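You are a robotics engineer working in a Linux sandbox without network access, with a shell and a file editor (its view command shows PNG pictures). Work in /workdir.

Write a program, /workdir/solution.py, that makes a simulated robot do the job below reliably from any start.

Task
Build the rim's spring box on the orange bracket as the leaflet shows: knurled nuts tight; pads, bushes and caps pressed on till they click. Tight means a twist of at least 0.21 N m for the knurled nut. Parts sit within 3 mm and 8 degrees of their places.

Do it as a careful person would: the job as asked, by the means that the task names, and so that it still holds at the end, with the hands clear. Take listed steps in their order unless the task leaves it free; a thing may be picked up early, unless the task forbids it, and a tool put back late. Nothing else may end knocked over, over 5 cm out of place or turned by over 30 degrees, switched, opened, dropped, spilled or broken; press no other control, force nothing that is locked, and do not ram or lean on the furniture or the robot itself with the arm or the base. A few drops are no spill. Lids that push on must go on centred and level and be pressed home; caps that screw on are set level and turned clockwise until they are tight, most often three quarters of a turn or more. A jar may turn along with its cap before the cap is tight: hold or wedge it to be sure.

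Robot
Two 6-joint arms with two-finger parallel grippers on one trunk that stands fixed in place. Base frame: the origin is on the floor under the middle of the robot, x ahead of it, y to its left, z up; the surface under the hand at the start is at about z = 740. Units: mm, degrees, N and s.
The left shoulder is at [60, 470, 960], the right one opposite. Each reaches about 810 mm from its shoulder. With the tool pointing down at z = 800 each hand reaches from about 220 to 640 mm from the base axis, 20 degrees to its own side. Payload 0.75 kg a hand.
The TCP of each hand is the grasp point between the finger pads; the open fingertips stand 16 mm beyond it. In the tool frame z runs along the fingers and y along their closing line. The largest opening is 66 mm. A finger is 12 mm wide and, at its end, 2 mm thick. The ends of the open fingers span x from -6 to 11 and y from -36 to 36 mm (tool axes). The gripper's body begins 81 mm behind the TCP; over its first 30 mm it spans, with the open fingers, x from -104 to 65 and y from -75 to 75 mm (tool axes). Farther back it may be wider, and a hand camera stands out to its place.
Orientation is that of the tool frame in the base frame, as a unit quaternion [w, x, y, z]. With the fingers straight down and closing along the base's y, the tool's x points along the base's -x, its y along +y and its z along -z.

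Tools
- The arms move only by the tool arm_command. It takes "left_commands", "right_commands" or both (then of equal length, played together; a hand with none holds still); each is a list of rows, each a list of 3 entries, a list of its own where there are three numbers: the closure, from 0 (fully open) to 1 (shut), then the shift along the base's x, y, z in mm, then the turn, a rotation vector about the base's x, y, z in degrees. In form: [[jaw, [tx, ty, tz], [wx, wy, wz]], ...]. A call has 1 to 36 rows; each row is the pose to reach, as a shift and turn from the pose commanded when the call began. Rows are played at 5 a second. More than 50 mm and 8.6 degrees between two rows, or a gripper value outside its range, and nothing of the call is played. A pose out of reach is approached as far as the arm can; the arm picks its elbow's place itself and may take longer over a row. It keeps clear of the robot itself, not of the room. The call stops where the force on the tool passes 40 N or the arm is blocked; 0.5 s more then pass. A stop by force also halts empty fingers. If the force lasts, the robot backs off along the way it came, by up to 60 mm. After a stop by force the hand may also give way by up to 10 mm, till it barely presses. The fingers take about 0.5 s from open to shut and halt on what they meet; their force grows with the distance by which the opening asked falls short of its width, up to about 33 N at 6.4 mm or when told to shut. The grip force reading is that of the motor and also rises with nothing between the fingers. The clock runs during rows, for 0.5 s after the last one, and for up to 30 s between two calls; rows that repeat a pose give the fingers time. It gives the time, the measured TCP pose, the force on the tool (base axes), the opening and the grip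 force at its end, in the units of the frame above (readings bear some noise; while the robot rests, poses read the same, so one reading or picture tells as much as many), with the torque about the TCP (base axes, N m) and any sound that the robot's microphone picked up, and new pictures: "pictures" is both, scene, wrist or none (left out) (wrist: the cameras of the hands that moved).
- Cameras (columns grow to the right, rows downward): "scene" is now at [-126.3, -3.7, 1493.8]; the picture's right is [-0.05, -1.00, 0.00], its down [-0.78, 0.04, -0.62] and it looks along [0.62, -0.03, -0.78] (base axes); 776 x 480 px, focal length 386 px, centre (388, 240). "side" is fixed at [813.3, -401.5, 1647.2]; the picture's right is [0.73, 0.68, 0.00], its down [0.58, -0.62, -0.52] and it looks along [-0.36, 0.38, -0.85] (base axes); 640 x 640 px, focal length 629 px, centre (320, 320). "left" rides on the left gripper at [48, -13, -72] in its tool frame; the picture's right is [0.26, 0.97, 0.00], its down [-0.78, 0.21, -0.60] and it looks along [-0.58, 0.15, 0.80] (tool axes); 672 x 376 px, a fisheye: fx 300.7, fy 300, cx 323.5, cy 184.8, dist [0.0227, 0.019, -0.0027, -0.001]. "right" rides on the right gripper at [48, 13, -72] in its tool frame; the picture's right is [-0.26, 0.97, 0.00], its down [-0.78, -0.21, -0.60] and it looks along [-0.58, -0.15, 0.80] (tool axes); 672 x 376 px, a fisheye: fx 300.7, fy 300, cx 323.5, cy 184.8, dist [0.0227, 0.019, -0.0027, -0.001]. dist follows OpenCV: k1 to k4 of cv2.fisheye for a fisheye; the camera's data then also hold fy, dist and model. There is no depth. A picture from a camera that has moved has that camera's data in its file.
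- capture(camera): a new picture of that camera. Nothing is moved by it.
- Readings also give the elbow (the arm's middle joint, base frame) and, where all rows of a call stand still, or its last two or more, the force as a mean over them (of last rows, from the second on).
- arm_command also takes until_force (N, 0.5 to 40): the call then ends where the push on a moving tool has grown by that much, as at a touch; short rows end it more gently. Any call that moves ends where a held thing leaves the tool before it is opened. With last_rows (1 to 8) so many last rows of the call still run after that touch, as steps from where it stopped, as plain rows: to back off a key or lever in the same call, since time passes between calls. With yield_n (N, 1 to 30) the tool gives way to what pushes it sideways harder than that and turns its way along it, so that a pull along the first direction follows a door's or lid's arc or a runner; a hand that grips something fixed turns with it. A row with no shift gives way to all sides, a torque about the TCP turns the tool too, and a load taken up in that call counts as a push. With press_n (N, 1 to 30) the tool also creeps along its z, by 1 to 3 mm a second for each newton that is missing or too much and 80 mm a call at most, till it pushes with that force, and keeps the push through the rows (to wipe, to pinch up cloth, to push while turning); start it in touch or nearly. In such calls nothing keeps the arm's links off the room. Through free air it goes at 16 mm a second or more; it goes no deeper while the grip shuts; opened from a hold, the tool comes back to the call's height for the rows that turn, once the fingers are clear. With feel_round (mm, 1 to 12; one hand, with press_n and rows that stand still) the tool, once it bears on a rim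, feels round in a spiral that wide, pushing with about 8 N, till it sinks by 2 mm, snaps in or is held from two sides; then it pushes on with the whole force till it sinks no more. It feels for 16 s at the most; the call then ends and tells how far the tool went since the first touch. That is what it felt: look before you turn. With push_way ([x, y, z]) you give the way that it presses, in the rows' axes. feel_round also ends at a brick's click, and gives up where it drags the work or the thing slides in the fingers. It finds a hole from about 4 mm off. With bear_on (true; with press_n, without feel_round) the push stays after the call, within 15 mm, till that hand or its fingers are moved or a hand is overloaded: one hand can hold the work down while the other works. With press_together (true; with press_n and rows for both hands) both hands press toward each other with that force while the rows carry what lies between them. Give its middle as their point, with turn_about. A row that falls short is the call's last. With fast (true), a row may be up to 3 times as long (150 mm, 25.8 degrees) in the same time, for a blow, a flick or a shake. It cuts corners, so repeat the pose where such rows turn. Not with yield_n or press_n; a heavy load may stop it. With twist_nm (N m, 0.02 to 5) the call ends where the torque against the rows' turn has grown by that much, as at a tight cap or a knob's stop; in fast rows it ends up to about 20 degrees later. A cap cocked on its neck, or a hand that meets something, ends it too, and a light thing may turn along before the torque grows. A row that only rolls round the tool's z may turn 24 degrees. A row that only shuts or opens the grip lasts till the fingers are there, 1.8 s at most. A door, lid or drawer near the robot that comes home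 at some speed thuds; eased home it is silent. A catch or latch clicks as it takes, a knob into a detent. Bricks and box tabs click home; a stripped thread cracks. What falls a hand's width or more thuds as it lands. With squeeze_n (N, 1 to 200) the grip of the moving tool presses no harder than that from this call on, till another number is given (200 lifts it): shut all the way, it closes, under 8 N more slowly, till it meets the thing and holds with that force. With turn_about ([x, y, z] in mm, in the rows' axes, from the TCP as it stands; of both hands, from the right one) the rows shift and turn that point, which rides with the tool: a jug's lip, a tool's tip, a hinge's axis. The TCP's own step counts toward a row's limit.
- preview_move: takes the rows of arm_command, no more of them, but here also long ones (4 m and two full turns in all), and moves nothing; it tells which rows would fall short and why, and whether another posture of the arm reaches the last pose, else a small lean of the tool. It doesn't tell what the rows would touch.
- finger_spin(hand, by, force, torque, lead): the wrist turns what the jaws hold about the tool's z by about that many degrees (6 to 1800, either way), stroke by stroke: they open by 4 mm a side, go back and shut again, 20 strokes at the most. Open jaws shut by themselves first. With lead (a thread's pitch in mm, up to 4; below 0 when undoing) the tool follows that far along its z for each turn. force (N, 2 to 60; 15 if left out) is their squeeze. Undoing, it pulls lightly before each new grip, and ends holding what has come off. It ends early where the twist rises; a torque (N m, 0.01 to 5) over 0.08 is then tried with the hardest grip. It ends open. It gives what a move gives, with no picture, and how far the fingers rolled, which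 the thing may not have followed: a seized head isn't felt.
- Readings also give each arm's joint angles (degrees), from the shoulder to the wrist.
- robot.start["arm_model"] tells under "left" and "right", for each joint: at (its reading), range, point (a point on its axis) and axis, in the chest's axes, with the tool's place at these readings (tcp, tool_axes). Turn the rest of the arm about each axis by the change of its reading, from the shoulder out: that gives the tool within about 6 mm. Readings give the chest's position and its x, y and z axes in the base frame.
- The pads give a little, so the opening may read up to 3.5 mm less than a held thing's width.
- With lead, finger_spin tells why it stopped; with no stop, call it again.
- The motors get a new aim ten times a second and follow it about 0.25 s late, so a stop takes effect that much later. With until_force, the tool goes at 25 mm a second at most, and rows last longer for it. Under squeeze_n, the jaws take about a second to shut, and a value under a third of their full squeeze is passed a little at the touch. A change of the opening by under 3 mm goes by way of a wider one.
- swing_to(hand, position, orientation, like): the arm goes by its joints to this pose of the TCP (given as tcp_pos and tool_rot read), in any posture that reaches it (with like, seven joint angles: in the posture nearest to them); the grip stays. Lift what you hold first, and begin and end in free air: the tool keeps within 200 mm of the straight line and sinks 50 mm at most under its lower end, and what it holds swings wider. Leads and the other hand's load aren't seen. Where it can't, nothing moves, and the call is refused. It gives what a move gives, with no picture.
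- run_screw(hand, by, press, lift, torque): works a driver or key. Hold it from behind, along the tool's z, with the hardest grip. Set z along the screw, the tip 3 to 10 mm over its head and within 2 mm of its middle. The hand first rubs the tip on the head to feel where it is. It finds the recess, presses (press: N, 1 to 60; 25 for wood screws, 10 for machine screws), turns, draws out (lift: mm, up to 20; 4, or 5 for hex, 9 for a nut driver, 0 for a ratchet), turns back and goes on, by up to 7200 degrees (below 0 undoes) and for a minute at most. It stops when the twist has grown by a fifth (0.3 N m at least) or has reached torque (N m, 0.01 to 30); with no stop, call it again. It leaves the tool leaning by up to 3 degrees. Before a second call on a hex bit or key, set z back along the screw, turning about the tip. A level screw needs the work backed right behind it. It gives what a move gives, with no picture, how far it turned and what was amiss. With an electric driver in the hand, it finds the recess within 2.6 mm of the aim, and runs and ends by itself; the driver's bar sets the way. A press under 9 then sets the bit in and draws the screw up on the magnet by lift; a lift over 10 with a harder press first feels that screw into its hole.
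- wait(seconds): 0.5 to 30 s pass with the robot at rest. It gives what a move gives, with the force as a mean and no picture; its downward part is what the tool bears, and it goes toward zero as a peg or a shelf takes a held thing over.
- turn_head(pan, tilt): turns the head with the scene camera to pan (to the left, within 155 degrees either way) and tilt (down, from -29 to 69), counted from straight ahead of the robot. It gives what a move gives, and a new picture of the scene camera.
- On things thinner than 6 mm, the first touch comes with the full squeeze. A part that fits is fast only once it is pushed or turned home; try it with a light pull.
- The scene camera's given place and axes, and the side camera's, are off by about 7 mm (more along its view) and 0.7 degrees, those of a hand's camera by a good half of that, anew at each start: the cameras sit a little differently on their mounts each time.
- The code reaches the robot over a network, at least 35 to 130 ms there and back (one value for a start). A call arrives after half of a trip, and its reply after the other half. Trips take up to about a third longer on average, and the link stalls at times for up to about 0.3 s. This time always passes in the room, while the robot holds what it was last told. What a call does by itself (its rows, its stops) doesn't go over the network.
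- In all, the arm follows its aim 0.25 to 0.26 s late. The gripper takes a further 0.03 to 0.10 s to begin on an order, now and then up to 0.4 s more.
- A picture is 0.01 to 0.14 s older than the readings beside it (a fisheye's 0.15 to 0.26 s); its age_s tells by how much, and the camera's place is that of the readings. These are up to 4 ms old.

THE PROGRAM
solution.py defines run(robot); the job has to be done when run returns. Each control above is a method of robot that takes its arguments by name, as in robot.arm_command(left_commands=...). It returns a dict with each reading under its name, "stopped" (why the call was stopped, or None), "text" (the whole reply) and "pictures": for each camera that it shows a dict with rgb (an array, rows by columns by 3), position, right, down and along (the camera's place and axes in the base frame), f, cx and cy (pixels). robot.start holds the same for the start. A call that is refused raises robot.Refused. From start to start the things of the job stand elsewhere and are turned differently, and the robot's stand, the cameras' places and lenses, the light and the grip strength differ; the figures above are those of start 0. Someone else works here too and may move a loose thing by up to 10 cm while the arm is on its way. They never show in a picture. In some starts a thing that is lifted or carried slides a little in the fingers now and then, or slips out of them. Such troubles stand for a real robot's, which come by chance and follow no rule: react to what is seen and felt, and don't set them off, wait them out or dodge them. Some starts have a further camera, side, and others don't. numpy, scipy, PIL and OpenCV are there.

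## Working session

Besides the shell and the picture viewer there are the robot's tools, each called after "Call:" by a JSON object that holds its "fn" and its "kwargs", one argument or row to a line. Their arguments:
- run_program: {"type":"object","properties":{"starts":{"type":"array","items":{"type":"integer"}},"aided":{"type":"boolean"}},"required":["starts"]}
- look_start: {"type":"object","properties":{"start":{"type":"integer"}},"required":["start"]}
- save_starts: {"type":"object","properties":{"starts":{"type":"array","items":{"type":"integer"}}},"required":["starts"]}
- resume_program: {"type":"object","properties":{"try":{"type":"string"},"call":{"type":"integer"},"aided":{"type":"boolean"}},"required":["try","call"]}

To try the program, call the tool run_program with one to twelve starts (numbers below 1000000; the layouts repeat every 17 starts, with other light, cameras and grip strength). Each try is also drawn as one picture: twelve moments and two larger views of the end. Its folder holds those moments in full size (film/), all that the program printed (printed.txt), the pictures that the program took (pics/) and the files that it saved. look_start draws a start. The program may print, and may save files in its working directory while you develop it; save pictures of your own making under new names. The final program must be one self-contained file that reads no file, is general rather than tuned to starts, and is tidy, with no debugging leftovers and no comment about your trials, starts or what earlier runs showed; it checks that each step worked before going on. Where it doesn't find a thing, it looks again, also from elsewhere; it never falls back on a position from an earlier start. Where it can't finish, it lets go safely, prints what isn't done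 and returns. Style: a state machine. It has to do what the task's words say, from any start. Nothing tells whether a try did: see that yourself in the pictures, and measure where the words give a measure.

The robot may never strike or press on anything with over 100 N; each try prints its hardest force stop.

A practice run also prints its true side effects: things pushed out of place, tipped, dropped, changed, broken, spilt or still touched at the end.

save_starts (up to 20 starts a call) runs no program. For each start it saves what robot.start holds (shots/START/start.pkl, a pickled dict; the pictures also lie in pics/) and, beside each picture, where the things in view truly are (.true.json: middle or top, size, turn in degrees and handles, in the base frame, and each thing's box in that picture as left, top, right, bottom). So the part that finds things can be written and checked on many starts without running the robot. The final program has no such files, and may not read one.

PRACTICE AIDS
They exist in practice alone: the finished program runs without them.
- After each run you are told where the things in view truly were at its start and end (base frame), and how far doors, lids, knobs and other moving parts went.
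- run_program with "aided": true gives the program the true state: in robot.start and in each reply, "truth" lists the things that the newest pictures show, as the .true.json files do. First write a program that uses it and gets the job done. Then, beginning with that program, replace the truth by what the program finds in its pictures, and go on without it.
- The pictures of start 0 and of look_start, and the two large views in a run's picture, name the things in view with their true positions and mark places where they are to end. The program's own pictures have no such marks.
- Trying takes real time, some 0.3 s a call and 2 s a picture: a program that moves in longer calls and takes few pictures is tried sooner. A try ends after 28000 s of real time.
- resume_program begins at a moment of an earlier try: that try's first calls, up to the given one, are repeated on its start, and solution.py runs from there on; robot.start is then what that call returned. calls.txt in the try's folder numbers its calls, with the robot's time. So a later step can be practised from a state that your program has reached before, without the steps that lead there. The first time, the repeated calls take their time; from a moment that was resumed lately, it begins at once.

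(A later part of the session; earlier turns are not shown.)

```bash
cd /workdir; cat src/c_*.py src/d_*.py | tail -c +29501; cat src/e_*.py src/f_*.py
```

```text
from d_arm import *  #dev

# ----------------------------------------------------------------------------
# Where things are
# ----------------------------------------------------------------------------

class Part:
    """A small part: the site that it lies on or is fitted to, and its pose there."""

    def __init__(self, name, site, pose):
        self.name, self.kind, self.site, self.pose = name, KINDS[name], site, pose
        self.fitted = self.strayed = False


def top_view(picture, paint, height, cell):
    """Likeness to a paint on a level grid over the table, and the grid's x and y."""
    xs, ys = np.arange(190, 860, cell), np.arange(-540, 541, cell)
    grid = np.stack(np.meshgrid(xs, ys, [TABLE_Z + height], indexing='ij'), -1)[:, :, 0]
    pixels = picture.project(carry(inv(picture.told), grid))
    return sample(picture.likeness(paint), pixels) * np.float32(picture.shows(pixels)), grid


def find_slab(picture, slab, taken):
    """Best place for a site's base plate in the head's picture, away from the plates already taken."""
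    cell, border = 4, 14
    corners = np.array([end for edge in slab.edges for end in edge[:2]])
    low, high = corners.min(0), corners.max(0)
    view, grid = top_view(picture, slab.paint, high[2], cell)
    for other in taken:
        flat = carry(inv(other.pose), grid) * [1, 1, 0] + UP
        view[other.distance(flat) < 8] = 0
    span = np.arange(-42, 43) * cell
    patch = np.stack(np.meshgrid(span, span, [1.0], indexing='ij'), -1)[:, :, 0]
    best = (-np.inf, None)
    for angle in range(-60, 61, 3):
        local = patch @ rot(z=angle)
        outside = np.maximum(low - local, local - high)[..., :2].max(-1)
        inner, ring = outside < 0, (outside > 2) & (outside < border)
        score = cv2.filter2D(view, -1, np.float32(inner / inner.sum() - ring / ring.sum()),
                             borderType=cv2.BORDER_CONSTANT)
        peak = np.unravel_index(np.argmax(score), score.shape)
        if score[peak] > best[0]:
            best = (score[peak], frame((*grid[peak][:2], TABLE_Z), rot(z=angle)))
    return best


class World:
    """The sites (bracket, rocker, trays, rack) as the head sees them, and the parts on them."""

    def __init__(self, link):
        self.link = link
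        self.gains = grey_gains(link.latest['pictures']['scene']['rgb'])
        self.places = {'table': frame(TABLE_Z * UP)}
        self.parts = [Part(name, kind.tray, slot) for name, kind in KINDS.items() for slot in kind.slots]

    def solids(self, site, without=None):
        solids = list(SITE_SHAPES[site])
        for part in self.parts:
            if part.site == site and part is not without:
                solids += placed(part.kind.solids, part.pose)
        return solids

    def part(self, name):
        """The next part of some name that is to be fitted, or else the last one that was."""
        return min((part for part in self.parts if part.name == name), key=lambda part: part.fitted)

    def seen_from(self, site, other):
        return inv(self.places[site]) @ self.places[other]

    def on_table(self, site, pose, part):
        """The middle of a part that has some pose at a site, in the table's frame."""
        return carry(self.seen_from('table', site) @ pose, part.kind.height / 2 * UP)

    def scene(self, views, without=None):
        """All known solids, in a frame in which views gives each site's pose."""
        solids = [solid for site, view in views.items() for solid in placed(self.solids(site, without), view)]
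        return solids + placed(ROOM, views['table'] @ inv(self.places['table']))

    def around(self, site, without=None):
        """All known solids in one site's frame."""
        return self.scene({other: self.seen_from(site, other) for other in self.places}, without)

    def head_picture(self, pan, tilt):
        self.link.call('turn_head', pan=pan, tilt=tilt)
        return Picture(self.link.call('capture', camera='scene')['pictures']['scene'], self.gains)

    def survey(self, picture):
        """Find the sites in a picture of the head's; gives those that are missing."""
        taken, missing = [], []
        for site in SITE_SHAPES:
            shape = self.solids(site)
            if not shape or site == 'table':
                continue
            score, place = find_slab(picture, shape[0], taken)
            if score < 0.3:
                missing.append(site)
                continue
            fit = Fit(picture, shape, inv(picture.told) @ place, (6, 6, 0, 0, 0, 4),
                      reaches=(4, 3, 2), step=4.0)
            self.places[site] = picture.told @ fit.pose
            taken += placed(shape[:1], self.places[site])
            log('survey', site, self.places[site][:2, 3], round(heading(self.places[site]), 1), round(score, 2), round(fit.share, 2))  #dev
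        keep('survey', picture, [(self.solids(s), inv(picture.told) @ p) for s, p in self.places.items() if self.solids(s)])  #dev
        return missing

    def bearing(self, hand, site):
        if site not in hand.bearings:
            hand.bearings[site] = Bearing(shifted(self.places[site], hand.offset), hand.skew)
        return hand.bearings[site]

    def expect(self, hand, site):
        """A site's pose in the frame of a hand's camera, by the readings."""
        return hand.mount @ inv(self.bearing(hand, site).local(hand.pose))

    def sight(self, hand, site, picture, doubt=3.0):
        """Fit a site to a hand's picture and learn from it; gives the site's pose in the camera's frame.

        doubt is how far (mm) the site may be from where the hand expects it.
        """
        bearing, read = self.bearing(hand, site), hand.pose
        solids = self.solids(site)
        hiders = hand.in_view()
        expected = self.expect(hand, site)
        if site == 'table':
            return expected
        for doubt in sorted({doubt, max(doubt, 8.0), max(doubt, 30.0)}):
            steps = np.linspace(-doubt, doubt, 2 * int(np.ceil(doubt / 2.5)) + 1)
            turns = (0,) if doubt < 10 else (-9, -6, -3, 0, 3, 6, 9)
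            moves = [frame((x, y, 0), rot(z=a)) for a in turns for x in steps for y in steps]
            start = expected if doubt < 5 else best_guess(picture, solids, expected, moves, hiders, step=6.0)[0]
            fit = Fit(picture, solids, expected, doubt * np.array([0.5, 0.5, 0.3, 0.1, 0.1, 0.2]), hiders,
                      reaches=(8, 5, 3, 3) if doubt < 10 else (16, 12, 8, 5, 3, 3), start=start)
            if fit.share > (0.65 if doubt < 5 else 0.5) and fit.count > min(5 * doubt, 50):
                break
        else:
            log('sight failed', site, fit.share, fit.count, keep('lost ' + site, picture, [(solids, fit.pose, hiders)], expected=expected))  #dev
            return None
        log('  sight', site, untwist(inv(expected) @ fit.pose), 'share', round(fit.share, 2), fit.count, keep(site, picture, [(solids, fit.pose, hiders)], read=read, mount=hand.mount, gap=hand.gap))  #dev
        fresh = not bearing.known
        bearing.learn(read, inv(fit.pose) @ hand.mount)
        hand.skew = bearing.skew
        hand.offset = np.where([fresh, fresh, True], (bearing.place - self.places[site])[:3, 3], hand.offset)
        hand.bearings.pop('table', None)
        return fit.pose

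    def floors(self, site):
        """Points all over the faces on which a part can come to rest at a site."""
        faces = [((200, -520), (720, 520, 0))] * (site == 'table')
        faces += [(corners.min(0), corners.max(0)) for corners in (corners_of([s]) for s in self.solids(site))
                  if np.ptp(corners[:, :2], axis=0).prod() > 8000]
        return [np.stack(np.meshgrid(np.arange(low[0], high[0], 5), np.arange(low[1], high[1], 5), high[2]), -1).reshape(-1, 3)
                for low, high in faces]

    def leads(self, picture, views, scene, kind):
        """Where a picture shows a patch that may be a part of some kind: (score, site, point), best first.

        views holds each site's pose in the camera's frame, and scene all the solids known to be there.
        """
        inner = 0.65 * min(kind.radius, max(kind.height / 2, 0.7 * kind.radius), 6 if kind.height > 100 else 20)
        outer = min(np.hypot(kind.radius, kind.height / 2), 2 * kind.radius) + 3
        ring = np.array([rot(z=turn)[:2, 0] for turn in range(0, 360, 30)])
        found = []
        for site, view in views.items():
            for feet in self.floors(site):
                middle = carry(view, feet + min(kind.radius, kind.height / 2) * UP)
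                shown = picture.shows(picture.project(middle), 8) & (middle[:, 2] > 0)
                feet, middle = feet[shown], middle[shown]
                if len(feet):
                    distance = np.linalg.norm(middle, axis=1)
                    spokes = ring * (picture.focal[0] / distance)[:, None, None]
                    inside, outside = (picture.project(middle)[:, None] + radius * spokes for radius in (inner, outer))
                    contrast = np.linalg.norm(sample(picture.rgb, inside) - sample(picture.rgb, outside), axis=2)
                    score = np.percentile(contrast / (contrast + 25), 30, axis=1) * sample(picture.likeness(kind.paint), inside).mean(1)
                    best = np.flatnonzero(score > 0.15)
                    free = first_hit(scene, np.zeros(3), unit(middle[best]))[0] > distance[best]
                    free &= clearance(scene, middle[best, None]) > min(kind.height / 2 - 0.5, 4)
                    found += [(score[k], site, feet[k], middle[k]) for k in best[free]]
        leads = []
        for lead in sorted(found, key=lambda lead: -lead[0]):
            if len(leads) < 4 and all(length(lead[3] - other[3]) > 25 for other in leads):
                leads.append(lead)
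        return [lead[:3] for lead in leads]


def grid(*halves, steps=(1.5, 1.5, 1.5, 3.0, 3.0, 3.0)):
    """Moves that cover so much to each side along and about x, y and z."""
    spans = [np.linspace(-half, half, 2 * int(np.ceil(half / step)) + 1) for half, step in zip(halves, steps)]
    return [twist(v) for v in np.stack(np.meshgrid(*spans), -1).reshape(-1, 6)]


def find_part(picture, solids, pivot, guess, hiders, doubt, slack):
    """Fit a part's solids to a picture; gives its pose in the camera's frame, and the fit.

    pivot is a frame on the part; doubt (how far to search) and slack go by its axes.
    """
    solids = placed(solids, inv(pivot))
    step = 1.0 if len(solids) < 5 else 2.0
    start, _ = best_guess(picture, solids, guess @ pivot, grid(*doubt), hiders, step=1.5 * step, gap=2.5)
    fit = Fit(picture, solids, guess @ pivot, slack, hiders, reaches=(6, 4, 3, 3), step=step, start=start)
    log('  part', untwist(inv(guess @ pivot) @ fit.pose), 'share', round(fit.share, 2), 'cover', round(fit.cover, 2), fit.count, keep('part', picture, [(solids, fit.pose, hiders)], guess=guess, pivot=pivot))  #dev
    return fit.pose @ inv(pivot), fit


def identify(picture, kind, foot, scene):
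    """How a part lies best near a point of a level face (a frame in the camera's); gives a score and its pose."""
    sight_line = np.linspace(0, 1, 30)[:, None] * foot[:3, 3]
    hiders = [solid for solid in scene if clearance([solid], sight_line) < 25 + kind.height / 2]
    long = kind.height > 100
    along = max(kind.height / 2 - kind.radius, 0) + 7.5
    tries = []
    for rest in kind.rests(5 if long else 15):
        lying = abs(rest[2, 2]) < 0.5
        level = frame(R=rot(z=np.degrees(np.arctan2(rest[1, 2], rest[0, 2])) * lying))
        solids = placed(kind.solids, inv(level) @ rest)
        moves = [frame((x, y, 0)) for x in np.linspace(-along, along, 15 if along > 9 else 7) for y in np.linspace(-7.5, 7.5, 7)]
        pose, score = best_guess(picture, solids, foot @ level, moves, hiders, step=2.5, gap=2.0)
        tries.append((score + (not lying), solids, pose, inv(level) @ rest))
    results = []
    for _, solids, pose, rest in sorted(tries, key=lambda one: -one[0])[:8]:
        fit = Fit(picture, solids, pose, (4, 4, 1.5, 0.3, 0.3, 8), hiders, reaches=(5, 4, 3, 3), step=1.0)
        proof = evidence(picture, solids, fit.pose, hiders) / (2 * np.pi * kind.radius + 2 * kind.height)
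        results.append((fit.share * min(fit.cover + 0.4, 1) * min(fit.count / 30, 1) + 0.3 * proof, fit.pose @ rest))
    return max(results, key=lambda result: result[0])
from e_world import *  #dev

# ----------------------------------------------------------------------------
# Planning
# ----------------------------------------------------------------------------

LIFTING_RADIUS = 520.0
BEARABLE_COST = 130.0


def footprint(slab, step=12.0):
    """Points round the edge of a base plate."""
    return np.vstack([a + np.outer(np.linspace(0, 1, 2 + int(length(b - a) / step)), b - a)
                      for a, b, _, _ in slab.edges if a[2] == b[2] > 0])


def plates(world, but):
    """The base plates of all sites but one."""
    return [solid for site, place in world.places.items() if site not in (but, 'table')
            for solid in placed(world.solids(site)[:1], place)]


def slide_path(world, goal):
    """Places of the bracket from where it stands to goal (x, y, heading), keeping off the trays."""
    start = world.places['bracket']
    first = np.array([start[0, 3], start[1, 3], heading(start)])
    others = plates(world, 'bracket')
    edge = footprint(SITE_SHAPES['bracket'][0]) * [1, 1, 0.5]
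    changes = np.array([(0, y, a) for y in range(-39, 40, 3) for a in range(-21, 22, 3)], float)
    effort = ((changes[:, None] - changes) ** 2).sum(2) * 0.05
    count = max(2, int(abs(goal[0] - first[0]) / 15))
    straight = [first + (np.asarray(goal) - first) * (k + 1) / count for k in range(count)]
    middle = len(changes) // 2
    cost, choices = np.where(np.arange(len(changes)) == middle, 0, np.inf), []
    for spot in straight:
        points = np.array([carry(standing(*(spot + change)), edge) for change in changes])
        total = cost + effort
        choices.append(total.argmin(1))
        cost = total.min(1) + np.maximum(25 - clearance(others, points), 0) ** 2 * 0.1
    index, path = middle, []
    for spot, choice in zip(straight[::-1], choices[::-1]):
        path.insert(0, standing(*(spot + changes[index])))
        index = choice[index]
    return path


def tow_path(world):
    """Places of the rocker on its way round the trays to where the left arm can lift it."""
    start = world.places['rocker']
    others = plates(world, 'rocker')
    edge = footprint(KINDS['rocker'].solids[0]) * [1, 1, 0.5]
    options = []
    for angle in range(80, 181, 10):
        for count in range(12):
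            path = [shifted(start, rot(z=angle)[:, 0] * 30 * k) for k in range(count + 1)]
            inward = (SHOULDERS['left'] - carry(path[-1], FIN)) * [1, 1, 0]
            rest = max(length(inward) - LIFTING_RADIUS, 0)
            path += [shifted(path[-1], unit(inward) * d) for d in np.linspace(0, rest, int(rest / 30) + 2)[1:]]
            room = clearance(others, np.array([carry(place, edge) for place in path[1:]])).min()
            options.append((30 * count + rest + 40 * max(18 - room, 0), path[1:]))
    return min(options, key=lambda option: option[0])[1]


def standing(x, y, turn):
    return frame((x, y, TABLE_Z), rot(z=turn))


def strain(side, reads):
    """Cost of each of some poses for an arm: infinite out of its range, least upright and in the middle of it."""
    def angle(a, b):
        return np.degrees(np.arccos(np.clip((a * b).sum(-1), -1, 1)))

    along = reads[:, :3, 2]
    wrist = reads[:, :3, 3] - HAND_LENGTH * along - SHOULDERS[side]
    reach = np.linalg.norm(wrist, axis=1)
    droop = (np.arccos(np.minimum(reach / ARM_LENGTH, 1)) - np.arcsin(wrist[:, 2] / reach))[:, None]
    ahead = unit(wrist * [1, 1, 0])
    forearm = np.cos(droop) * ahead - np.sin(droop) * UP
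    hinge = unit(np.cross(forearm, along))
    swivel, bend, roll = angle(hinge, np.cross(UP, ahead)), angle(forearm, along), angle(hinge, reads[:, :3, 1])
    tilt = angle(along, -UP)
    cost = (np.maximum(reach - 560, 0) / 10) ** 2 + (np.maximum(28 - bend, 0) / 4) ** 2 + roll * 0.03 + tilt * 0.25
    possible = (reach < FULL_STRETCH - 3) & (reach > 250) & (swivel < 80) & (bend > 12) & (bend < 116) & (roll < 140) & (tilt < 62)
    return np.where(possible, cost, np.inf)


def crowding(world, site, part, hand, tools):
    """Cost of each of some tool poses for how near the gripper comes to other things."""
    body = np.vstack([gripper_points(hand.side, part.kind.width + more) for more in (0, 12)])
    at_tips = body[:, 2] > TIP[2] - 8
    points = np.array([carry(tool, body) for tool in tools])
    near = [solid for solid in world.around(site, part) if clearance([solid], tools[0][None, :3, 3]) < 170]
    room = clearance(near, points[:, ~at_tips])
    for solid in near:
        underfoot = corners_of([solid])[:, 2].max() < carry(tools[0], TIP)[2] + 1
        room = np.minimum(room, clearance([solid], points[:, at_tips]) + 9 * underfoot)
    return np.maximum(9 - room, 0) * 3 + np.maximum(2 - room, 0) * 30


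def best_approach(world, hand, site, part, seat, hold, rise=0.0):
    """The best turn about its own axis for a part that is to be at seat in some hold; and its cost."""
    bearing = world.bearing(hand, site)
    seats = seat @ part.kind.turns
    costs = np.maximum(strain(hand.side, bearing.read(seats @ hold)),
                       strain(hand.side, bearing.read(frame(10 * UP) @ seats @ frame(rise * UP) @ hold)))
    best = (seat, np.inf)
    for batch in np.array_split(np.argsort(costs), max(len(costs) // 6, 1)):
        if costs[batch[0]] >= best[1]:
            break
        total = costs[batch] + crowding(world, site, part, hand, seats[batch] @ hold)
        best = min(best, (seats[batch[np.argmin(total)]], total.min()), key=lambda option: option[1])
    return best


def choose_hold(world, hand, part, holds, seat=None, rise=0.0):
    """The hold that suits both where a part lies and its seat, the part's pose turned to suit that, and the cost."""
    options = []
    for hold, penalty in holds:
        turned, cost = best_approach(world, hand, part.site, part, part.pose, hold)
        cost += penalty
        if seat is not None and part.kind.is_round and np.isfinite(cost):
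            cost += best_approach(world, hand, 'bracket', part, seat, hold, rise)[1]
        options.append((hold, turned, cost))
        if len(options) > 2 and options[-3][2] < min(options[-2][2], cost, 15):
            break
    return min(options, key=lambda option: option[2])


def berths(world, part):
    """Ways for a part to stand or lie on the table, at places well apart that leave room for the fingers."""
    points = np.array([(x, y, 8.0) for x in range(280, 531, 25) for y in range(-325, 326, 25)])
    things = [solid for solid in world.around('table', part) if solid.paint != 'table']
    room = clearance(things, points[:, None]) - part.kind.height / 2
    spots = []
    for k in np.argsort(0.03 * np.abs(points[:, 1]) - np.minimum(room, 60)):
        if room[k] > 20 and all(length(points[k, :2] - spot[:2, 3]) > 90 for spot in spots):
            spots.append(frame(points[k] * [1, 1, 0]))
    return [spot @ rest for spot in spots[:8] for rest in part.kind.rests(60) if rest[2, 2] > -0.5]


def plan_regrasp(world, hands, part, onward):
    """The first of up to three moves by which a part gets to lie handy, on the table.

    onward gives the cost of going on from a pose there. Gives the hand, its hold, where it is to lay
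    the part, and the hold that it ends in: the part may tip by one step as it is set down.
    """
    holds = part.kind.tumbling_holds()
    poses = berths(world, part)

    def costs(site, pose):
        return [[best_approach(world, hand, site, part, pose, hold)[1] for hold in holds] for hand in hands]

    take = np.array([costs('table', berth) for berth in poses])
    tipped = np.array([np.roll(take, -tip, 2) + 15 * abs(tip) for tip in (-1, 0, 1)])
    leave, rest = tipped.min(0), np.array([onward(berth) for berth in poses])
    for _ in range(2):
        rest = np.minimum(rest, 60 + (take + (leave + rest[:, None, None]).min(0)).min((1, 2)))
    total = costs(part.site, part.pose) + leave + rest[:, None, None]
    berth, hand, hold = best = np.unravel_index(np.argmin(total), total.shape)
    log('regrasp', hands[hand].side, 'hold', 15 * hold, 'tip', np.argmin(tipped[:, berth, hand, hold]) - 1, poses[berth][:3, 3], poses[berth][:3, 2], 'total', total[best], 'rest', rest[berth])  #dev
    if total[best] > 3 * BEARABLE_COST:
        raise Trouble(f'no hand can get at the {part.name}')
    last = (hold + np.argmin(tipped[:, berth, hand, hold]) - 1) % len(holds)
    return hands[hand], holds[hold], poses[berth], holds[last]
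```

```bash
cd /workdir; cat src/g_*.py
```

```text
from f_plans import *  #dev

# ----------------------------------------------------------------------------
# Skills
# ----------------------------------------------------------------------------

HEAD_ANGLES = [(0.0, 48.0), (-12.0, 56.0), (12.0, 42.0)]


class Missing(Trouble):
    """A part is not where it was thought to be."""


def squared(pose):
    """A part's pose in the tool's frame, once the fingers have turned it square to their faces."""
    nearest = pose[:3, np.argmax(np.abs(pose[1, :3]))]
    if abs(pose[1, 2]) < 0.7 and abs(nearest[1]) < 0.999:
        return pose
    turn = Rotation.align_vectors([[0, np.sign(nearest[1]), 0]], [nearest])[0].as_matrix()
    return frame(TIP - turn @ TIP, turn) @ pose


class Job:
    """What the two hands can do with the kit."""

    def __init__(self, robot):
        self.link = Link(robot)
        self.hands = {side: Hand(self.link, side) for side in SHOULDERS}
        self.world = World(self.link)

    def other(self, hand):
        return self.hands['left' if hand.side == 'right' else 'right']

    # Looking

    def survey(self):
        """Find all sites anew with the head, from other angles if need be; gives the picture."""
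        for hand in self.hands.values():
            hand.park()
            hand.bearings.clear()
        for pan, tilt in HEAD_ANGLES:
            picture = self.world.head_picture(pan, tilt)
            missing = self.world.survey(picture)
            if not missing:
                return picture
        raise Trouble(f'the {missing[0]} is not to be seen')

    def look(self, hand, site, doubt=3.0):
        picture = hand.photograph()
        seen = self.world.sight(hand, site, picture, doubt)
        if seen is None:
            raise Trouble(f'the {site} is not where it was')
        return picture, seen

    def viewpoint(self, hand, site, point, distance, turn=0.0):
        """A pose, clear of everything, from which the hand sees a point of a site between its open fingers."""
        bearing, things = self.world.bearing(hand, site), self.world.around(site)
        target, body = carry(bearing.place, point), gripper_points(hand.side, FULL_OPENING)
        heading_out = rot(z=outward(hand.side, target))
        for more in (0, 20, 40, 70, 110):
            spot = (-5 if distance > 100 else -25, 0, distance + more)
            views = [tool_at(target, heading_out @ rot(y=-lean) @ pointing(turn), spot) for lean in range(0, 46, 5)]
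            view = next((view for view in views if stretch(hand.side, view) < EASY_STRETCH), views[-1])
            if clearance(things, carry(bearing.local(view), body)) > 18:
                break
        return view

    def get_bearing(self, hand, site, point):
        """Have a first look at a site from well above, if this hand has not seen it yet."""
        bearing = self.world.bearing(hand, site)
        if not bearing.known and site != 'table':
            hand.travel(self.viewpoint(hand, site, point, 115))
            self.look(hand, site, 30)
        return bearing

    def rehearse(self, hand, tool):
        """Look at the bracket with the open hand from a pose in which a load will hide much of it."""
        hand.opening = FULL_OPENING
        bearing = self.get_bearing(hand, 'bracket', HINGE)
        hand.travel(bearing.read(tool))
        self.look(hand, 'bracket', 8)

    def inspect(self, hand, part, seat, span):
        """How far along its axis, within a span, a part sits from its seat; None if it is not there."""
        picture, seen = self.look(hand, 'bracket', 8)
        hiders = hand.in_view() + placed(self.world.solids('bracket', part), seen)
        half, guess = np.ptp(span) / 2, seen @ seat @ frame(np.mean(span) * UP)
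        found, fit = find_part(picture, part.kind.face, frame(), guess, hiders, (1.5, 1.5, half, 0, 0, 0), (0.7, 0.7, half, 1, 1, 1))
        log('INSPECT', part.name, untwist(inv(seen @ seat) @ found), round(fit.share, 2), round(fit.cover, 2), truth(part.name))  #dev
        return (inv(seen @ seat) @ found)[2, 3] if fit.share > 0.4 and fit.cover > 0.4 else None

    def look_for(self, hand, part, point, distance, turn=0.0):
        """Look round a point of the table for a part; gives finds as (score, site, pose), best first."""
        world = self.world
        hand.opening = FULL_OPENING
        hand.travel(self.viewpoint(hand, 'table', point, distance, turn))
        picture = hand.photograph()
        away = {site: clearance(world.solids(site)[:1], carry(world.seen_from(site, 'table'), [point]))
                for site in world.places if site != 'table' and world.solids(site)}
        if min(away.values()) < 130:
            world.sight(hand, min(away, key=away.get), picture, 8)
        views = {site: world.expect(hand, site) for site in (*away, 'table')}
        scene = hand.in_view() + world.scene(views)
        finds = []
        for _, site, foot in world.leads(picture, views, scene, part.kind):
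            if distance > 100 or length(carry(world.seen_from('table', site), foot) - point) < 25 + part.kind.height / 2:
                score, pose = identify(picture, part.kind, views[site] @ frame(foot), scene)
                finds.append((score, site, inv(views[site]) @ pose))
        finds.sort(key=lambda find: -find[0])
        log('LOOK FOR', part.name, np.array(point), distance, [(round(s, 2), site, world.on_table(site, p, part).round().tolist(), p[:3, 2].round(1).tolist()) for s, site, p in finds], truth(part.name), keep('hunt', picture, [(part.kind.solids, views[site] @ p, scene) for _, site, p in finds], views=views, scene=scene, name=part.name, places=world.places.copy(), floors={s: world.floors(s) for s in views if s != 'table'}))  #dev
        return finds

    def confirm(self, part, site, pose):
        """Look closely at a find, along its axis if it lies; gives whether it is the part, and notes where."""
        for _ in range(2):
            point = self.world.on_table(site, pose, part)
            hand, turn = self.nearer_hand(point), 0.0
            axis = self.world.seen_from('table', site)[:3, :3] @ pose[:3, 2]
            if abs(axis[2]) < 0.5:
                turn = wrap(2 * (np.degrees(np.arctan2(axis[1], axis[0])) - outward(hand.side, point))) / 2
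            finds = self.look_for(hand, part, point, 60 + 0.25 * part.kind.height, turn)
            if not finds or finds[0][0] < 0.55:
                return False
            _, site, pose = finds[0]
            if abs(pose[2, 2]) > 0.5:
                break
        part.site, part.pose, part.strayed = site, pose, True
        return True

    def nearer_hand(self, point):
        """The hand on a point's side of the table, with the other one out of its way."""
        hand = self.hands['left' if point[1] > 0 else 'right']
        self.other(hand).park()
        return hand

    def hunt(self, part, last):
        """Look for a stray part: where the head sees something like it, round its last place, then all over."""
        world, picture = self.world, self.survey()
        views = {site: inv(picture.told) @ place for site, place in world.places.items()}
        leads = [(score, carry(world.seen_from('table', site), foot))
                 for score, site, foot in world.leads(picture, views, world.scene(views), part.kind)]
        leads.sort(key=lambda lead: length(lead[1] - last) / 800 - lead[0])
        log('HUNT', part.name, last, [(round(float(s), 2), p.round().tolist()) for s, p in leads], keep('head', picture, [], views=views, scene=world.scene(views), name=part.name, places=world.places.copy(), floors={s: world.floors(s) for s in views if s != 'table'}))  #dev
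        points = [point for _, point in leads[:1]] + [last] + [point for _, point in leads[1:]]
        points += [np.array([x, y, 0.0]) for y in (-220, -1, 220) for x in (330, 560)]
        for k, point in enumerate(points):
            if all(length(point - earlier) > 40 for earlier in points[:k]):
                finds = self.look_for(self.nearer_hand(point), part, point, 125)
                if any(self.confirm(part, site, pose) for score, site, pose in finds[:2] if score > 0.4):
                    return True
        return False

    # Moving the bracket

    def bracket_places(self):
        """Where the bracket stands by what each hand has seen of it since the survey."""
        bearings = [hand.bearings.get('bracket') for hand in self.hands.values()]
        return [self.world.places['bracket'] @ inv(bearing.first) @ bearing.place
                for bearing in bearings if bearing and bearing.known]

    def drag(self, goal):
        """Take the bracket by the corner of a lug and slide it to a spot (x, y, heading)."""
        world, place = self.world, self.world.places['bracket']
        grips = [(self.hands[side], tool_at((-63.5, 52 * way, 34), pointing(0, lean)))
                 for lean in range(0, 50, 3) for side, way in (('left', 1), ('right', -1))]
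        hand, grip = next((pair for pair in grips if stretch(pair[0].side, place @ pair[1]) < EASY_STRETCH), grips[-1])
        log('drag', hand.side, rotvec(grip[:3, :3] @ pointing(0).T))  #dev
        bearing = world.bearing(hand, 'bracket')
        hand.opening = 36
        hand.travel(bearing.read(shifted(grip, (-20, 0, 85))))
        self.look(hand, 'bracket', 30)
        hand.move(bearing.read(shifted(grip, (0, 0, 32))))
        self.look(hand, 'bracket')
        hand.opening = 20
        hand.move(bearing.read(grip), pace=6)
        hand.settle(bearing.read(grip), 2.0, 2.0)
        hand.jaws(0, squeeze_n=200)
        log('gap', hand.gap)  #dev
        self.look(hand, 'bracket')
        hand.offset = bearing.place[:3, 3] - place[:3, 3]
        body = gripper_points(hand.side, 20)
        path = [p for p in slide_path(world, goal) if clearance(ROOM[1:], carry(p @ grip, body)) > 14]
        held, sag = inv(bearing.place) @ hand.pose, hand.sag
        for want in path + path[-1:]:
            want = shifted(want, hand.offset)
            now = hand.pose @ inv(held)
            level = frame(now[:3, 3] * [1, 1, 0] + bearing.place[2, 3] * UP, rot(z=heading(now)))
            hand.move(want @ inv(bearing.place) @ level @ held, pace=8, learn=0.5)
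            now = hand.pose @ inv(held)
            bearing.place = frame(now[:3, 3], rot(z=heading(now)))
            self.look(hand, 'bracket', 8)
            log('lag', want[:2, 3], offset_of(want, bearing.place), 'sag', hand.sag - sag)  #dev
        hand.sag = sag
        hand.relax()
        hand.jaws(22)
        hand.rise(30)

    # Taking a part

    def locate(self, hand, part, hold, first):
        """Look at a part from the hand that is about to take it, and correct its place."""
        picture, seen = self.look(hand, part.site, 8 if first else 3)
        if part.site == part.name:
            return
        pivot = inv(part.pose) @ frame(carry(part.pose @ hold, TIP))
        hiders = hand.in_view() + placed(self.world.solids(part.site, part), seen)
        turn = 2.0 if abs(part.pose[2, 2]) < 0.5 else 0.0
        doubt, slack = (6, 6, 0, 0, 0, 0), (4, 4, 0.3, turn / 2, turn / 2, turn)
        if part.strayed:
            slack = (20, 20, 2 if part.site == 'table' else 0.5, turn / 4, turn / 4, 4 * turn)
            doubt = (27 if part.site == 'table' else 9,) * 2 + (0, 0, 0, 3 * turn) if first else doubt
        found, fit = find_part(picture, part.kind.solids, pivot, seen @ part.pose, hiders, doubt, slack)
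        if fit.share < 0.45 or fit.cover < 0.3:
            raise Missing(f'the {part.name} is not where it was')
        part.pose = inv(seen) @ found

    def pick(self, hand, part, hold):
        """Take a part in a hold, and measure how it sits in the fingers."""
        world, site, width = self.world, part.site, part.kind.width
        hand.opening = width + (14 if part.strayed else 22)
        bearing = self.get_bearing(hand, site, carry(part.pose @ hold, TIP))
        hand.travel(bearing.read(part.pose @ hold @ frame(-42 * UP)))
        self.locate(hand, part, hold, True)
        hand.move(bearing.read(part.pose @ hold @ frame(-24 * UP)), pace=6)
        self.locate(hand, part, hold, False)
        by_touch = part.strayed and part.name == 'washer'
        goal = bearing.read(shifted(part.pose @ hold, 4 * by_touch * UP))
        hand.move(goal, pace=6, learn=0.7)
        hand.settle(goal, 1.2, 1.4)
        if by_touch:
            hand.dip(8, TIP)
        hand.jaws(0, rows=5, squeeze_n=30)
        log('gap', hand.gap, hand.reading('gripper_force'))  #dev
        if not max(width - 4, 2) < hand.gap < width + (3 if part.kind.is_round else 10):
            raise Missing(f'the {part.name} was missed')
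        lying, part.site, part.strayed, hand.load = part.pose, hand.side, False, part

        def take_over():
            off = carry(inv(bearing.local(hand.pose)) @ lying @ hold, TIP) - TIP
            part.pose = frame(off * [1, 0, 1]) @ squared(inv(hold))
            log('  off', off)  #dev

        take_over()
        if site != part.name:
            picture = hand.photograph()
            if part.name != 'pin' and world.sight(hand, site, picture) is not None:
                take_over()
            self.weigh_up(hand, picture, 0.5)

    def tow(self, hand):
        """Slide the held rocker toward the shoulder, which cannot lift it at a long reach."""
        bearing, sag = hand.bearings['rocker'], hand.sag
        offset = bearing.place @ inv(self.world.places['rocker'])
        for place in tow_path(self.world):
            bearing.place = offset @ place
            tools = [bearing.read(hold) for hold, _ in FIN_HOLDS]
            want = next((T for T in tools if stretch(hand.side, T) < EASY_STRETCH), tools[-1])
            hand.move(want, pace=8, learn=0.3)
            hand.sag = np.clip(hand.sag, sag - 0.8, sag + 0.8)
            log('tow', place[:2, 3], offset_of(want, hand.pose), hand.sag - sag, hand.reading('force'))  #dev
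        hand.load.pose = inv(FIN_HOLDS[0][0])
        for _ in range(2):
            hand.move(shifted(want, 40 * UP), pace=8)
        self.weigh_up(hand, hand.photograph(), 4.0)

    def weigh_up(self, hand, picture, slip):
        """Measure how the part sits in the fingers; slip is how far it may have slid in them."""
        part = hand.load
        if not hand.holding:
            raise Trouble(f'the {part.name} has left the fingers')
        pivot = inv(part.pose) @ frame(TIP - [0, 0, 4])
        long = part.name in ('rocker', 'pin')
        swing = 2 * slip if part.name == 'rocker' else 0
        slack = (1 + slip, 0.2 + swing / 5, slip, 0.3 + swing, slip * (0.6 if part.name == 'pin' else 1), 0.3 + 0.5 * long)
        search = (3 + slip, 0, 1.5 + slip, swing, 2 * slip * long, 0)
        down = unit(hand.pose[2, :3] * [-1, 0, -1])
        slides = range(6, 31 if part.name in ('spring', 'rocker') else 7, 6)
        trials = [(0, (0,) * 6), (0, search)] + [(slid, search) for slid in slides if slip >= 2]
        best, pose = 0.35, part.pose
        for slid, doubt in trials:
            guess = hand.mount @ shifted(part.pose, slid * down)
            found, fit = find_part(picture, part.kind.solids, pivot, guess, hand.fingers_in_view(), doubt, slack)
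            if fit.share > best + 0.1 * bool(slid):
                best, pose = fit.share + 0.08, inv(hand.mount) @ found
            if best > 0.8:
                break
        log('  in hand', part.name, untwist(pose @ inv(part.pose)), round(best - 0.08, 2))  #dev
        part.pose = pose

    # Bringing a part to its seat

    def tool_for(self, hand, seat, rise=0.0):
        """The tool's reading that has the held part so far along its axis from a seat."""
        return self.world.bearing(hand, 'bracket').read(seat @ frame(rise * UP) @ inv(hand.load.pose))

    def off_seat(self, hand, seat):
        """Where the held part is in its seat's frame, by the readings."""
        return inv(seat) @ self.world.bearing(hand, 'bracket').local(hand.pose) @ hand.load.pose

    def axis(self, hand, seat):
        return self.world.bearing(hand, 'bracket').place[:3, :3] @ seat[:3, 2]

    def view(self, hand, doubt=3.0, slip=0.3):
        hidden = hand.load.name == 'rocker'
        self.weigh_up(hand, hand.photograph() if hidden else self.look(hand, 'bracket', doubt)[0], slip)

    def look_round_load(self, hand, seat, rise):
        """Find the bracket from both sides, for a load that hides it from straight above."""
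        bearing, seen = self.world.bearing(hand, 'bracket'), []
        for go, aside in ((hand.travel, (75, 45, 0)), (hand.move, (-80, 5, 0))):
            go(self.tool_for(hand, frame(aside) @ seat, rise + 25))
            self.weigh_up(hand, self.look(hand, 'bracket', 8 if bearing.known else 30)[0], 2.0)
            seen.append((bearing.place, frame(R=bearing.skew)))
            log('bearing', bearing.place[:3, 3], heading(bearing.place), rotvec(bearing.skew))  #dev
        bearing.place, skew = (between(first, second, 0.5) for first, second in zip(*seen))
        bearing.skew = skew[:3, :3]
        hand.move(self.tool_for(hand, seat, rise + 25))

    def carry_to(self, hand, seat, rise):
        """Bring the held part near the start of its way to the seat; gives the seat, turned to suit the hand."""
        world, part = self.world, hand.load
        seat, cost = best_approach(world, hand, 'bracket', part, seat, inv(part.pose), rise)
        log('place', rotvec((seat @ inv(part.pose))[:3, :3] @ pointing(0).T), round(cost, 0))  #dev
        known = world.bearing(hand, 'bracket').known
        if part.name == 'rocker':
            self.look_round_load(hand, seat, rise)
        else:
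            hand.travel(shifted(self.tool_for(hand, seat, rise + 12 * np.sign(rise)), (15 if known else 30) * UP))
            self.view(hand, 8 if known else 30, 2.0)
        return seat

    def line_up(self, hand, seat, rise, nose):
        """Set the held part's nose just before the entry, on the line along which it will be fed."""
        for gap, within in ((10, 2.0), (7, 0.6), (7, 0.7), (7, 0.9)):
            point = carry(hand.load.pose, nose * UP)
            way = hand.arc(point) if seat[2, 2] > 0.9 else self.axis(hand, seat) * np.sign(rise)
            hand.settle(shifted(self.tool_for(hand, seat, rise), gap * way), within, 0.45 * gap, point, way)
            self.view(hand)
            point = carry(hand.load.pose, nose * UP)
            miss = carry(hand.pose, point) - carry(self.tool_for(hand, seat, rise), point)
            log('line up', round(length(np.cross(miss, way)), 1), round(miss @ way, 1), rotvec(self.off_seat(hand, seat)[:3, :3]))  #dev
            if length(np.cross(miss, way)) < 0.8:
                break

    def feed(self, hand, seat, rise):
        """Move the held part along its axis to so far from the seat; gives where it got to."""
        hand.move(self.tool_for(hand, seat, rise), pace=5, learn=0)
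        off = self.off_seat(hand, seat)
        log('feed', round(rise, 1), off[:3, 3], rotvec(off[:3, :3]), hand.reading('force'))  #dev
        return off[2, 3]

    def push(self, hand, seat, rise, amount):
        force = hand.push(-np.sign(rise) * self.axis(hand, seat), amount, hand.load.pose[:3, 3])
        off = self.off_seat(hand, seat)  #dev
        log('push', amount, round(force, 1), off[:3, 3], rotvec(off[:3, :3]), hand.reading('force'))  #dev
        return force

    def engage(self, hand, seat, rise, nose):
        """Get the held part past the entry of its seat."""
        out = np.sign(rise)

        def entered():
            return (rise - self.off_seat(hand, seat)[2, 3]) * out > 2.5 or self.link.clicked

        for _ in range(4):
            self.line_up(hand, seat, rise, nose)
            if seat[2, 2] > 0.9:
                hand.dip(self.off_seat(hand, seat)[2, 3] - rise + 4, hand.load.pose[:3, 3])
                log('dip', self.off_seat(hand, seat)[:3, 3], hand.reading('force'))  #dev
            else:
                self.feed(hand, seat, rise - 4.5 * out)
            if not entered():
                self.push(hand, seat, rise, 5)
            if not entered():
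                log('MISSED at', self.off_seat(hand, seat)[:3, 3])  #dev
                hand.feel_round(-out * self.axis(hand, seat), 6)
                log('felt', self.off_seat(hand, seat)[:3, 3])  #dev
                self.view(hand, 8, 1.0)
            if entered():
                return
            hand.relax()
            self.feed(hand, seat, rise + 14 * out)
        raise Trouble(f'the {hand.load.name} does not go on')

    def slide(self, hand, seat, end):
        """Lead the engaged part on to so far from the seat, or till it sticks."""
        at = self.off_seat(hand, seat)[2, 3]
        way = np.sign(end - at)
        for stop in np.linspace(at, end, int(abs(end - at) / 22) + 2)[1:]:
            if (stop - self.feed(hand, seat, stop)) * way > 7:
                break

    def withdraw(self, hand, seat, rise):
        """Lead the held part back out of its seat, if it is in there."""
        off = self.off_seat(hand, seat)[:3, 3]
        if length(off[:2]) < 8 and (off[2] - rise) * np.sign(rise) < 5:
            self.slide(hand, seat, rise + 14 * np.sign(rise))

    # Letting go

    def let_go(self, hand, pose, site='bracket'):
        part = hand.load
        hand.relax()
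        hand.jaws(part.kind.width + 9, squeeze_n=200)
        part.site, part.pose, hand.load = site, pose, None

    def lay_down(self, hand, berths, hold=None):
        """Put the held part on the table, in the handiest of some poses there."""
        part = hand.load
        hold = inv(part.pose) if hold is None else hold
        berth, _ = min((best_approach(self.world, hand, 'table', part, berth, hold) for berth in berths),
                       key=lambda option: option[1])
        tool = self.world.bearing(hand, 'table').read(berth @ hold)
        hand.travel(shifted(tool, 30 * UP))
        hand.settle(shifted(tool, 12 * UP), 5, 3)
        hand.dip(hand.pose[2, 3] - tool[2, 3] + 5, TIP)
        log('laid', offset_of(hand.pose, tool), hand.reading('force'))  #dev
        self.let_go(hand, berth, 'table')
        part.strayed = True
        hand.move(hand.pose @ frame(-40 * UP), pace=8)

    def come_clear(self, hand):
        """Open an empty hand a little and lift it off whatever it is at."""
        if not hand.parked:
            hand.jaws(min(hand.gap + 14, FULL_OPENING), squeeze_n=200)
            hand.rise()
```

```bash
cd /workdir; cat src/h_*.py
```

```text
from g_job import *  #dev

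# ----------------------------------------------------------------------------
# The leaflet's steps
# ----------------------------------------------------------------------------

# Where the bracket is worked on (x, y, heading): within the left hand's upright reach, then within both hands'.
LEFT_SPOT = (297.0, 42.0, 0.0)
WORK_SPOT = (314.0, -10.0, 0.0)
PIN_SEAT = frame((HINGE[0], -64.5, 31.3), TO_LEFT)
# The twist to be read at a tight nut: what is asked for, with room for the wrist's own friction.
TIGHT_NM = 0.35


class Step:
    """A part that is let down over a stud.

    seat is its place on the bracket, and leeway by how much it may seem to stand off it. rise is
    how far along its axis it stands from entry as it enters, with the point nose mm from its origin.
    Where the part hides the bracket, the open hand first has a look from the rehearsal pose.
    """

    spot, nose, rehearsal, leeway = WORK_SPOT, 0.0, None, 3.0

    def __init__(self, name, side, seat, rise=None):
        self.name, self.side, self.seat, self.entry = name, side, seat, seat
        self.rise = STUD_TOP - seat[2, 3] if rise is None else rise
        self.span = (-3, self.rise)

    def prepare(self, job, hand, part):
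        """What has to be done before the part is taken."""
        job.other(hand).park()
        if self.rehearsal is not None:
            job.rehearse(hand, self.rehearsal)

    def lift(self, job, hand):
        hand.move(shifted(hand.pose, 30 * UP), pace=6)

    def fix(self, job, hand, seat):
        """Bring the part, which has entered, to its seat, and let go of it."""
        job.slide(hand, seat, -2)
        job.let_go(hand, seat)

    def secure(self, job, hand, part):
        """What is left to do once the part has been let go."""

    def needs_taking(self, job, off):
        """Whether a part that stands so far off its seat has to be taken in the fingers again."""
        return off > self.leeway


class RockerStep(Step):
    def lift(self, job, hand):
        job.tow(hand)


class SnapStep(Step):
    """A part that is pressed on till it clicks."""

    def __init__(self, name, side, seat, rise, spot=WORK_SPOT):
        super().__init__(name, side, seat, rise)
        self.spot = spot

    def fix(self, job, hand, seat):
        if not job.link.clicked:
            job.slide(hand, seat, -2)
        for _ in range(9):
            if job.link.clicked or job.push(hand, seat, self.rise, 5) > 30:
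                break
        if not job.link.clicked:
            raise Trouble(f'the {self.name} does not click')
        job.let_go(hand, seat)

    def needs_taking(self, job, off):
        return not job.link.clicked


class SpringStep(Step):
    def fix(self, job, hand, seat):
        """Lower the spring into its cup; where it stands on the cup's rim, feel round for the way in."""
        rim = 5.5
        for _ in range(3):
            job.slide(hand, seat, rim + 5)
            hand.dip(job.off_seat(hand, seat)[2, 3] + 1, hand.load.pose[:3, 3])
            job.view(hand, 4, 1.0)
            log('NEST dip', job.off_seat(hand, seat)[:3, 3], hand.reading('force'))  #dev
            if job.off_seat(hand, seat)[2, 3] > rim / 4:
                hand.feel_round(-job.axis(hand, seat), 5)
                job.view(hand, 6, 1.0)
                log('NEST felt', job.off_seat(hand, seat)[:3, 3], hand.reading('force'))  #dev
            if job.off_seat(hand, seat)[2, 3] < rim / 2:
                return job.let_go(hand, seat)
            hand.relax()
        raise Trouble('the spring does not sink into its cup')


class LooseStep(Step):
    """A part that is let go just short of its seat, and is got home without being taken again."""

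    def fix(self, job, hand, seat):
        job.slide(hand, seat, 4)
        job.let_go(hand, seat)

    def needs_taking(self, job, off):
        return False

    def over_stud(self, job, hand, height, roll, point=TIP):
        """The upright tool's pose with a point of it on the stud's axis, rolled from facing outward."""
        bearing = job.world.bearing(hand, 'bracket')
        roll += outward(hand.side, carry(bearing.place, self.seat[:3, 3])) - heading(bearing.place)
        return bearing.read(tool_at((*self.seat[:2, 3], height), pointing(roll), point))


class KeeperStep(LooseStep):
    leeway, pinches = 2.4, 0

    def secure(self, job, hand, part):
        """Pinch the keeper and the spring together, crosswise, so that its spigot drops into the spring."""
        self.pinches += 1
        hand.opening = 42
        for roll in ((-90, 0) if self.pinches % 2 else (45, -45)):
            tool = self.over_stud(job, hand, 65, roll)
            hand.move(shifted(tool, 14 * UP), tool, pace=6)
            hand.settle(tool, 1.5, 1.5)
            hand.jaws(0, rows=5, squeeze_n=30)
            log('pinch gap', hand.gap, job.world.bearing(hand, 'bracket').local(hand.pose)[:3, 3])  #dev
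            hand.jaws(42, squeeze_n=200)
        hand.rise(8)


class WasherStep(KeeperStep):
    leeway = 3.0

    def secure(self, job, hand, part):
        """A washer that stands high lies on a keeper that has not dropped in."""
        if part.pose[2, 3] > self.seat[2, 3] + self.leeway:
            super().secure(job, hand, part)


class NutStep(LooseStep):
    leeway = 5.0

    def fix(self, job, hand, seat):
        job.slide(hand, seat, 9)
        job.let_go(hand, seat @ frame(3 * UP))

    def grip(self, job, hand, angle, inset):
        """Roll the open hand to an angle and shut it on the nut, whose axis is to lie so far in from the tool's."""
        job.look(hand, 'bracket', 8)
        hand.roll(angle)
        bearing, point = job.world.bearing(hand, 'bracket'), TIP_ON_AXIS + (inset, 0, 0)
        level = pointing(heading(bearing.local(hand.pose)) + 180)
        hand.settle(bearing.read(tool_at(self.seat[:3, 3] + 4.5 * UP, level, point)), 1.1, 2.5, point)
        hand.jaws(0, rows=5, squeeze_n=200)
        log('nut gap', hand.gap, carry(bearing.local(hand.pose), point))  #dev
        if hand.gap < 22:
            raise Missing('the nut is not on its stud')

    def run_down(self, job, hand):
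        """Turn the nut down its thread, stroke by stroke, till it stops."""
        hand.rise()
        hand.opening = 44
        hand.true_up()
        hand.travel(self.over_stud(job, hand, STUD_TOP + 12, 0, TIP_ON_AXIS))
        for stroke in range(12):
            self.grip(job, hand, -150, 1.2)
            for _ in range(3 * (stroke < 2)):
                if hand.push(-UP, 4) > 5:
                    break
            stopped = hand.roll(150, 10, twist_nm=0.17)
            if stroke < 2:
                hand.relax()
            hand.jaws(44)
            if stopped:
                return hand.rise(35)
        raise Trouble('the nut does not come to its seat')

    def tighten(self, job, hand):
        """Turn on by small steps till the twist is enough; gives whether it is."""
        hand.roll(-10)
        self.grip(job, hand, -10, 3.5)
        torques = [0.0]
        while len(torques) < (30 if max(torques) > 0.16 else 10) and torques[-1] < TIGHT_NM:
            hand.roll(hand.command[5] + (3.5 if torques[-1] < 0.22 else 2.0))
            torques.append(-hand.pose[:3, 2] @ hand.reading('torque'))
        log('TORQUE', np.round(torques, 2).tolist())  #dev
        hand.jaws(44)
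        return np.mean(torques[-2:]) > 0.85 * TIGHT_NM

    def secure(self, job, hand, part):
        for _ in range(4):
            self.run_down(job, hand)
            if self.tighten(job, hand):
                return
        raise Trouble('the nut does not get tight')


def push_pin(job, pin):
    """Push the pin's head against its lug with the right hand's fingertips, which stay there."""
    hand, home = job.hands['right'], PIN_SEAT[1, 3]
    bearing = job.world.bearing(hand, 'bracket')

    def behind(y):
        return tool_at((HINGE[0], y, HINGE[2] - 1.5), pointing(90, 25), TIP_CORNER)

    def tips():
        return carry(bearing.local(hand.pose), TIP_CORNER)

    if hand.gap > 5 or length(tips() - pin.pose[:3, 3]) > 12:
        job.rehearse(hand, shifted(behind(pin.pose[1, 3] - 15), 15 * UP))
        hand.opening = 2
        hand.move(bearing.read(behind(pin.pose[1, 3] - 12)), pace=6)
        hand.settle(bearing.read(behind(pin.pose[1, 3] - 12)), 1.5, 2.0, TIP_CORNER)
    stalls = 0
    while stalls < 2 and home - tips()[1] > 1.0:
        before = tips()[1]
        if home - before > 4:
            hand.move(bearing.read(behind(min(before + 18, home))), pace=4, learn=0)
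        else:
            hand.push(bearing.place[:3, 1], 2.5, TIP_CORNER)
        pin.pose = shifted(PIN_SEAT, (0, min(max(tips()[1], pin.pose[1, 3]) - home, 0), 0))
        job.look(hand, 'bracket', 8)
        stalls += tips()[1] - before < min(0.4 * (home - before), 6)
        log('push pin', tips(), hand.reading('force'), truth('pin'))  #dev
    if home - tips()[1] > 3 or length((tips() - HINGE)[::2]) > 8:
        raise Trouble('the pin does not go home')
    pin.pose = PIN_SEAT


def leave_pin(hand):
    hand.relax()
    hand.move(hand.pose @ frame((4, 0, -20)), pace=6)
    hand.jaws(FULL_OPENING)


class PinStep(LooseStep):
    """The pin goes in by its shank as far as the fingers can follow, and is pushed the rest of the way."""

    nose, rehearsal, leeway = 135.5, tool_at((-50, -135, 45), pointing(90, 10)), 3.5

    def __init__(self):
        super().__init__('pin', 'right', PIN_SEAT, -52)
        self.entry, self.span = frame((HINGE[0], -137.5, HINGE[2]), TO_LEFT), (-90, 3)

    def fix(self, job, hand, seat):
        job.slide(hand, seat, 0)
        job.view(hand, 4, 2)
        job.let_go(hand, seat @ frame(job.off_seat(hand, seat)[2, 3] * UP))
        hand.rise(25)

    def secure(self, job, hand, part):
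        push_pin(job, part)
        leave_pin(hand)


class PinCapStep(SnapStep):
    """The right hand passes the cap over by way of the table, and backs the pin while the left one presses."""

    rehearsal, leeway = tool_at((-50, 90, 45), pointing(-90, 28)), 4.0

    def __init__(self):
        super().__init__('pin cap', 'left', frame((HINGE[0], 59.0, 31.0), TO_LEFT), 12)

    def prepare(self, job, hand, part):
        world, right = job.world, job.other(hand)
        if part.site == 'rack' and not part.strayed:
            hand.park()
            job.get_bearing(right, 'rack', part.pose[:3, 3])
            hold, part.pose, _ = choose_hold(world, right, part, CAP_END_HOLDS)
            job.pick(right, part, hold)
            right.rise(20)
            job.lay_down(right, [world.seen_from('table', 'bracket') @ frame((135, -10, 9), rot(z=30) @ TO_LEFT)])
        push_pin(job, world.part('pin'))
        job.rehearse(hand, self.rehearsal)

    def fix(self, job, hand, seat):
        backing = job.other(hand)
        way = job.world.bearing(backing, 'bracket').place[:3, 1]
        for _ in range(12):
            force = 0 if job.link.clicked else job.push(hand, seat, self.rise, 3)
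            if job.link.clicked or min(force, backing.push(way, 3, TIP_CORNER)) > 25:
                break
        if not job.link.clicked:
            raise Trouble('the pin cap does not click')
        backing.relax()
        job.let_go(hand, seat)

    def secure(self, job, hand, part):
        job.look(job.other(hand), 'bracket', 8)
        push_pin(job, job.world.part('pin'))
        leave_pin(job.other(hand))


def leaflet():
    def on(places, height):
        return [frame((x, y, height)) for x, y in places]

    return ([SnapStep('bush', 'left', seat, 4, LEFT_SPOT) for seat in on(CORNER_HOLES, 0)]
            + [SnapStep('pad', 'left', seat, 8, LEFT_SPOT) for seat in on(PEGS, 4)]
            + [RockerStep('rocker', 'left', frame(ROCKER_SEAT * UP)), PinStep(), PinCapStep()]
            + [Step('cup', 'left', seat) for seat in on(STUDS, 24.5)]
            + [SpringStep('spring', 'right', seat) for seat in on(STUDS, 28.5)]
            + [KeeperStep('keeper', 'right', seat) for seat in on(STUDS, 68.5)]
            + [WasherStep('washer', 'right', seat) for seat in on(STUDS, 81.5)]
            + [NutStep('nut', 'right', seat) for seat in on(STUDS, 83.5)]
            + [SnapStep('thread cap', 'right', seat, 12) for seat in on(STUDS, 96.0)])
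```

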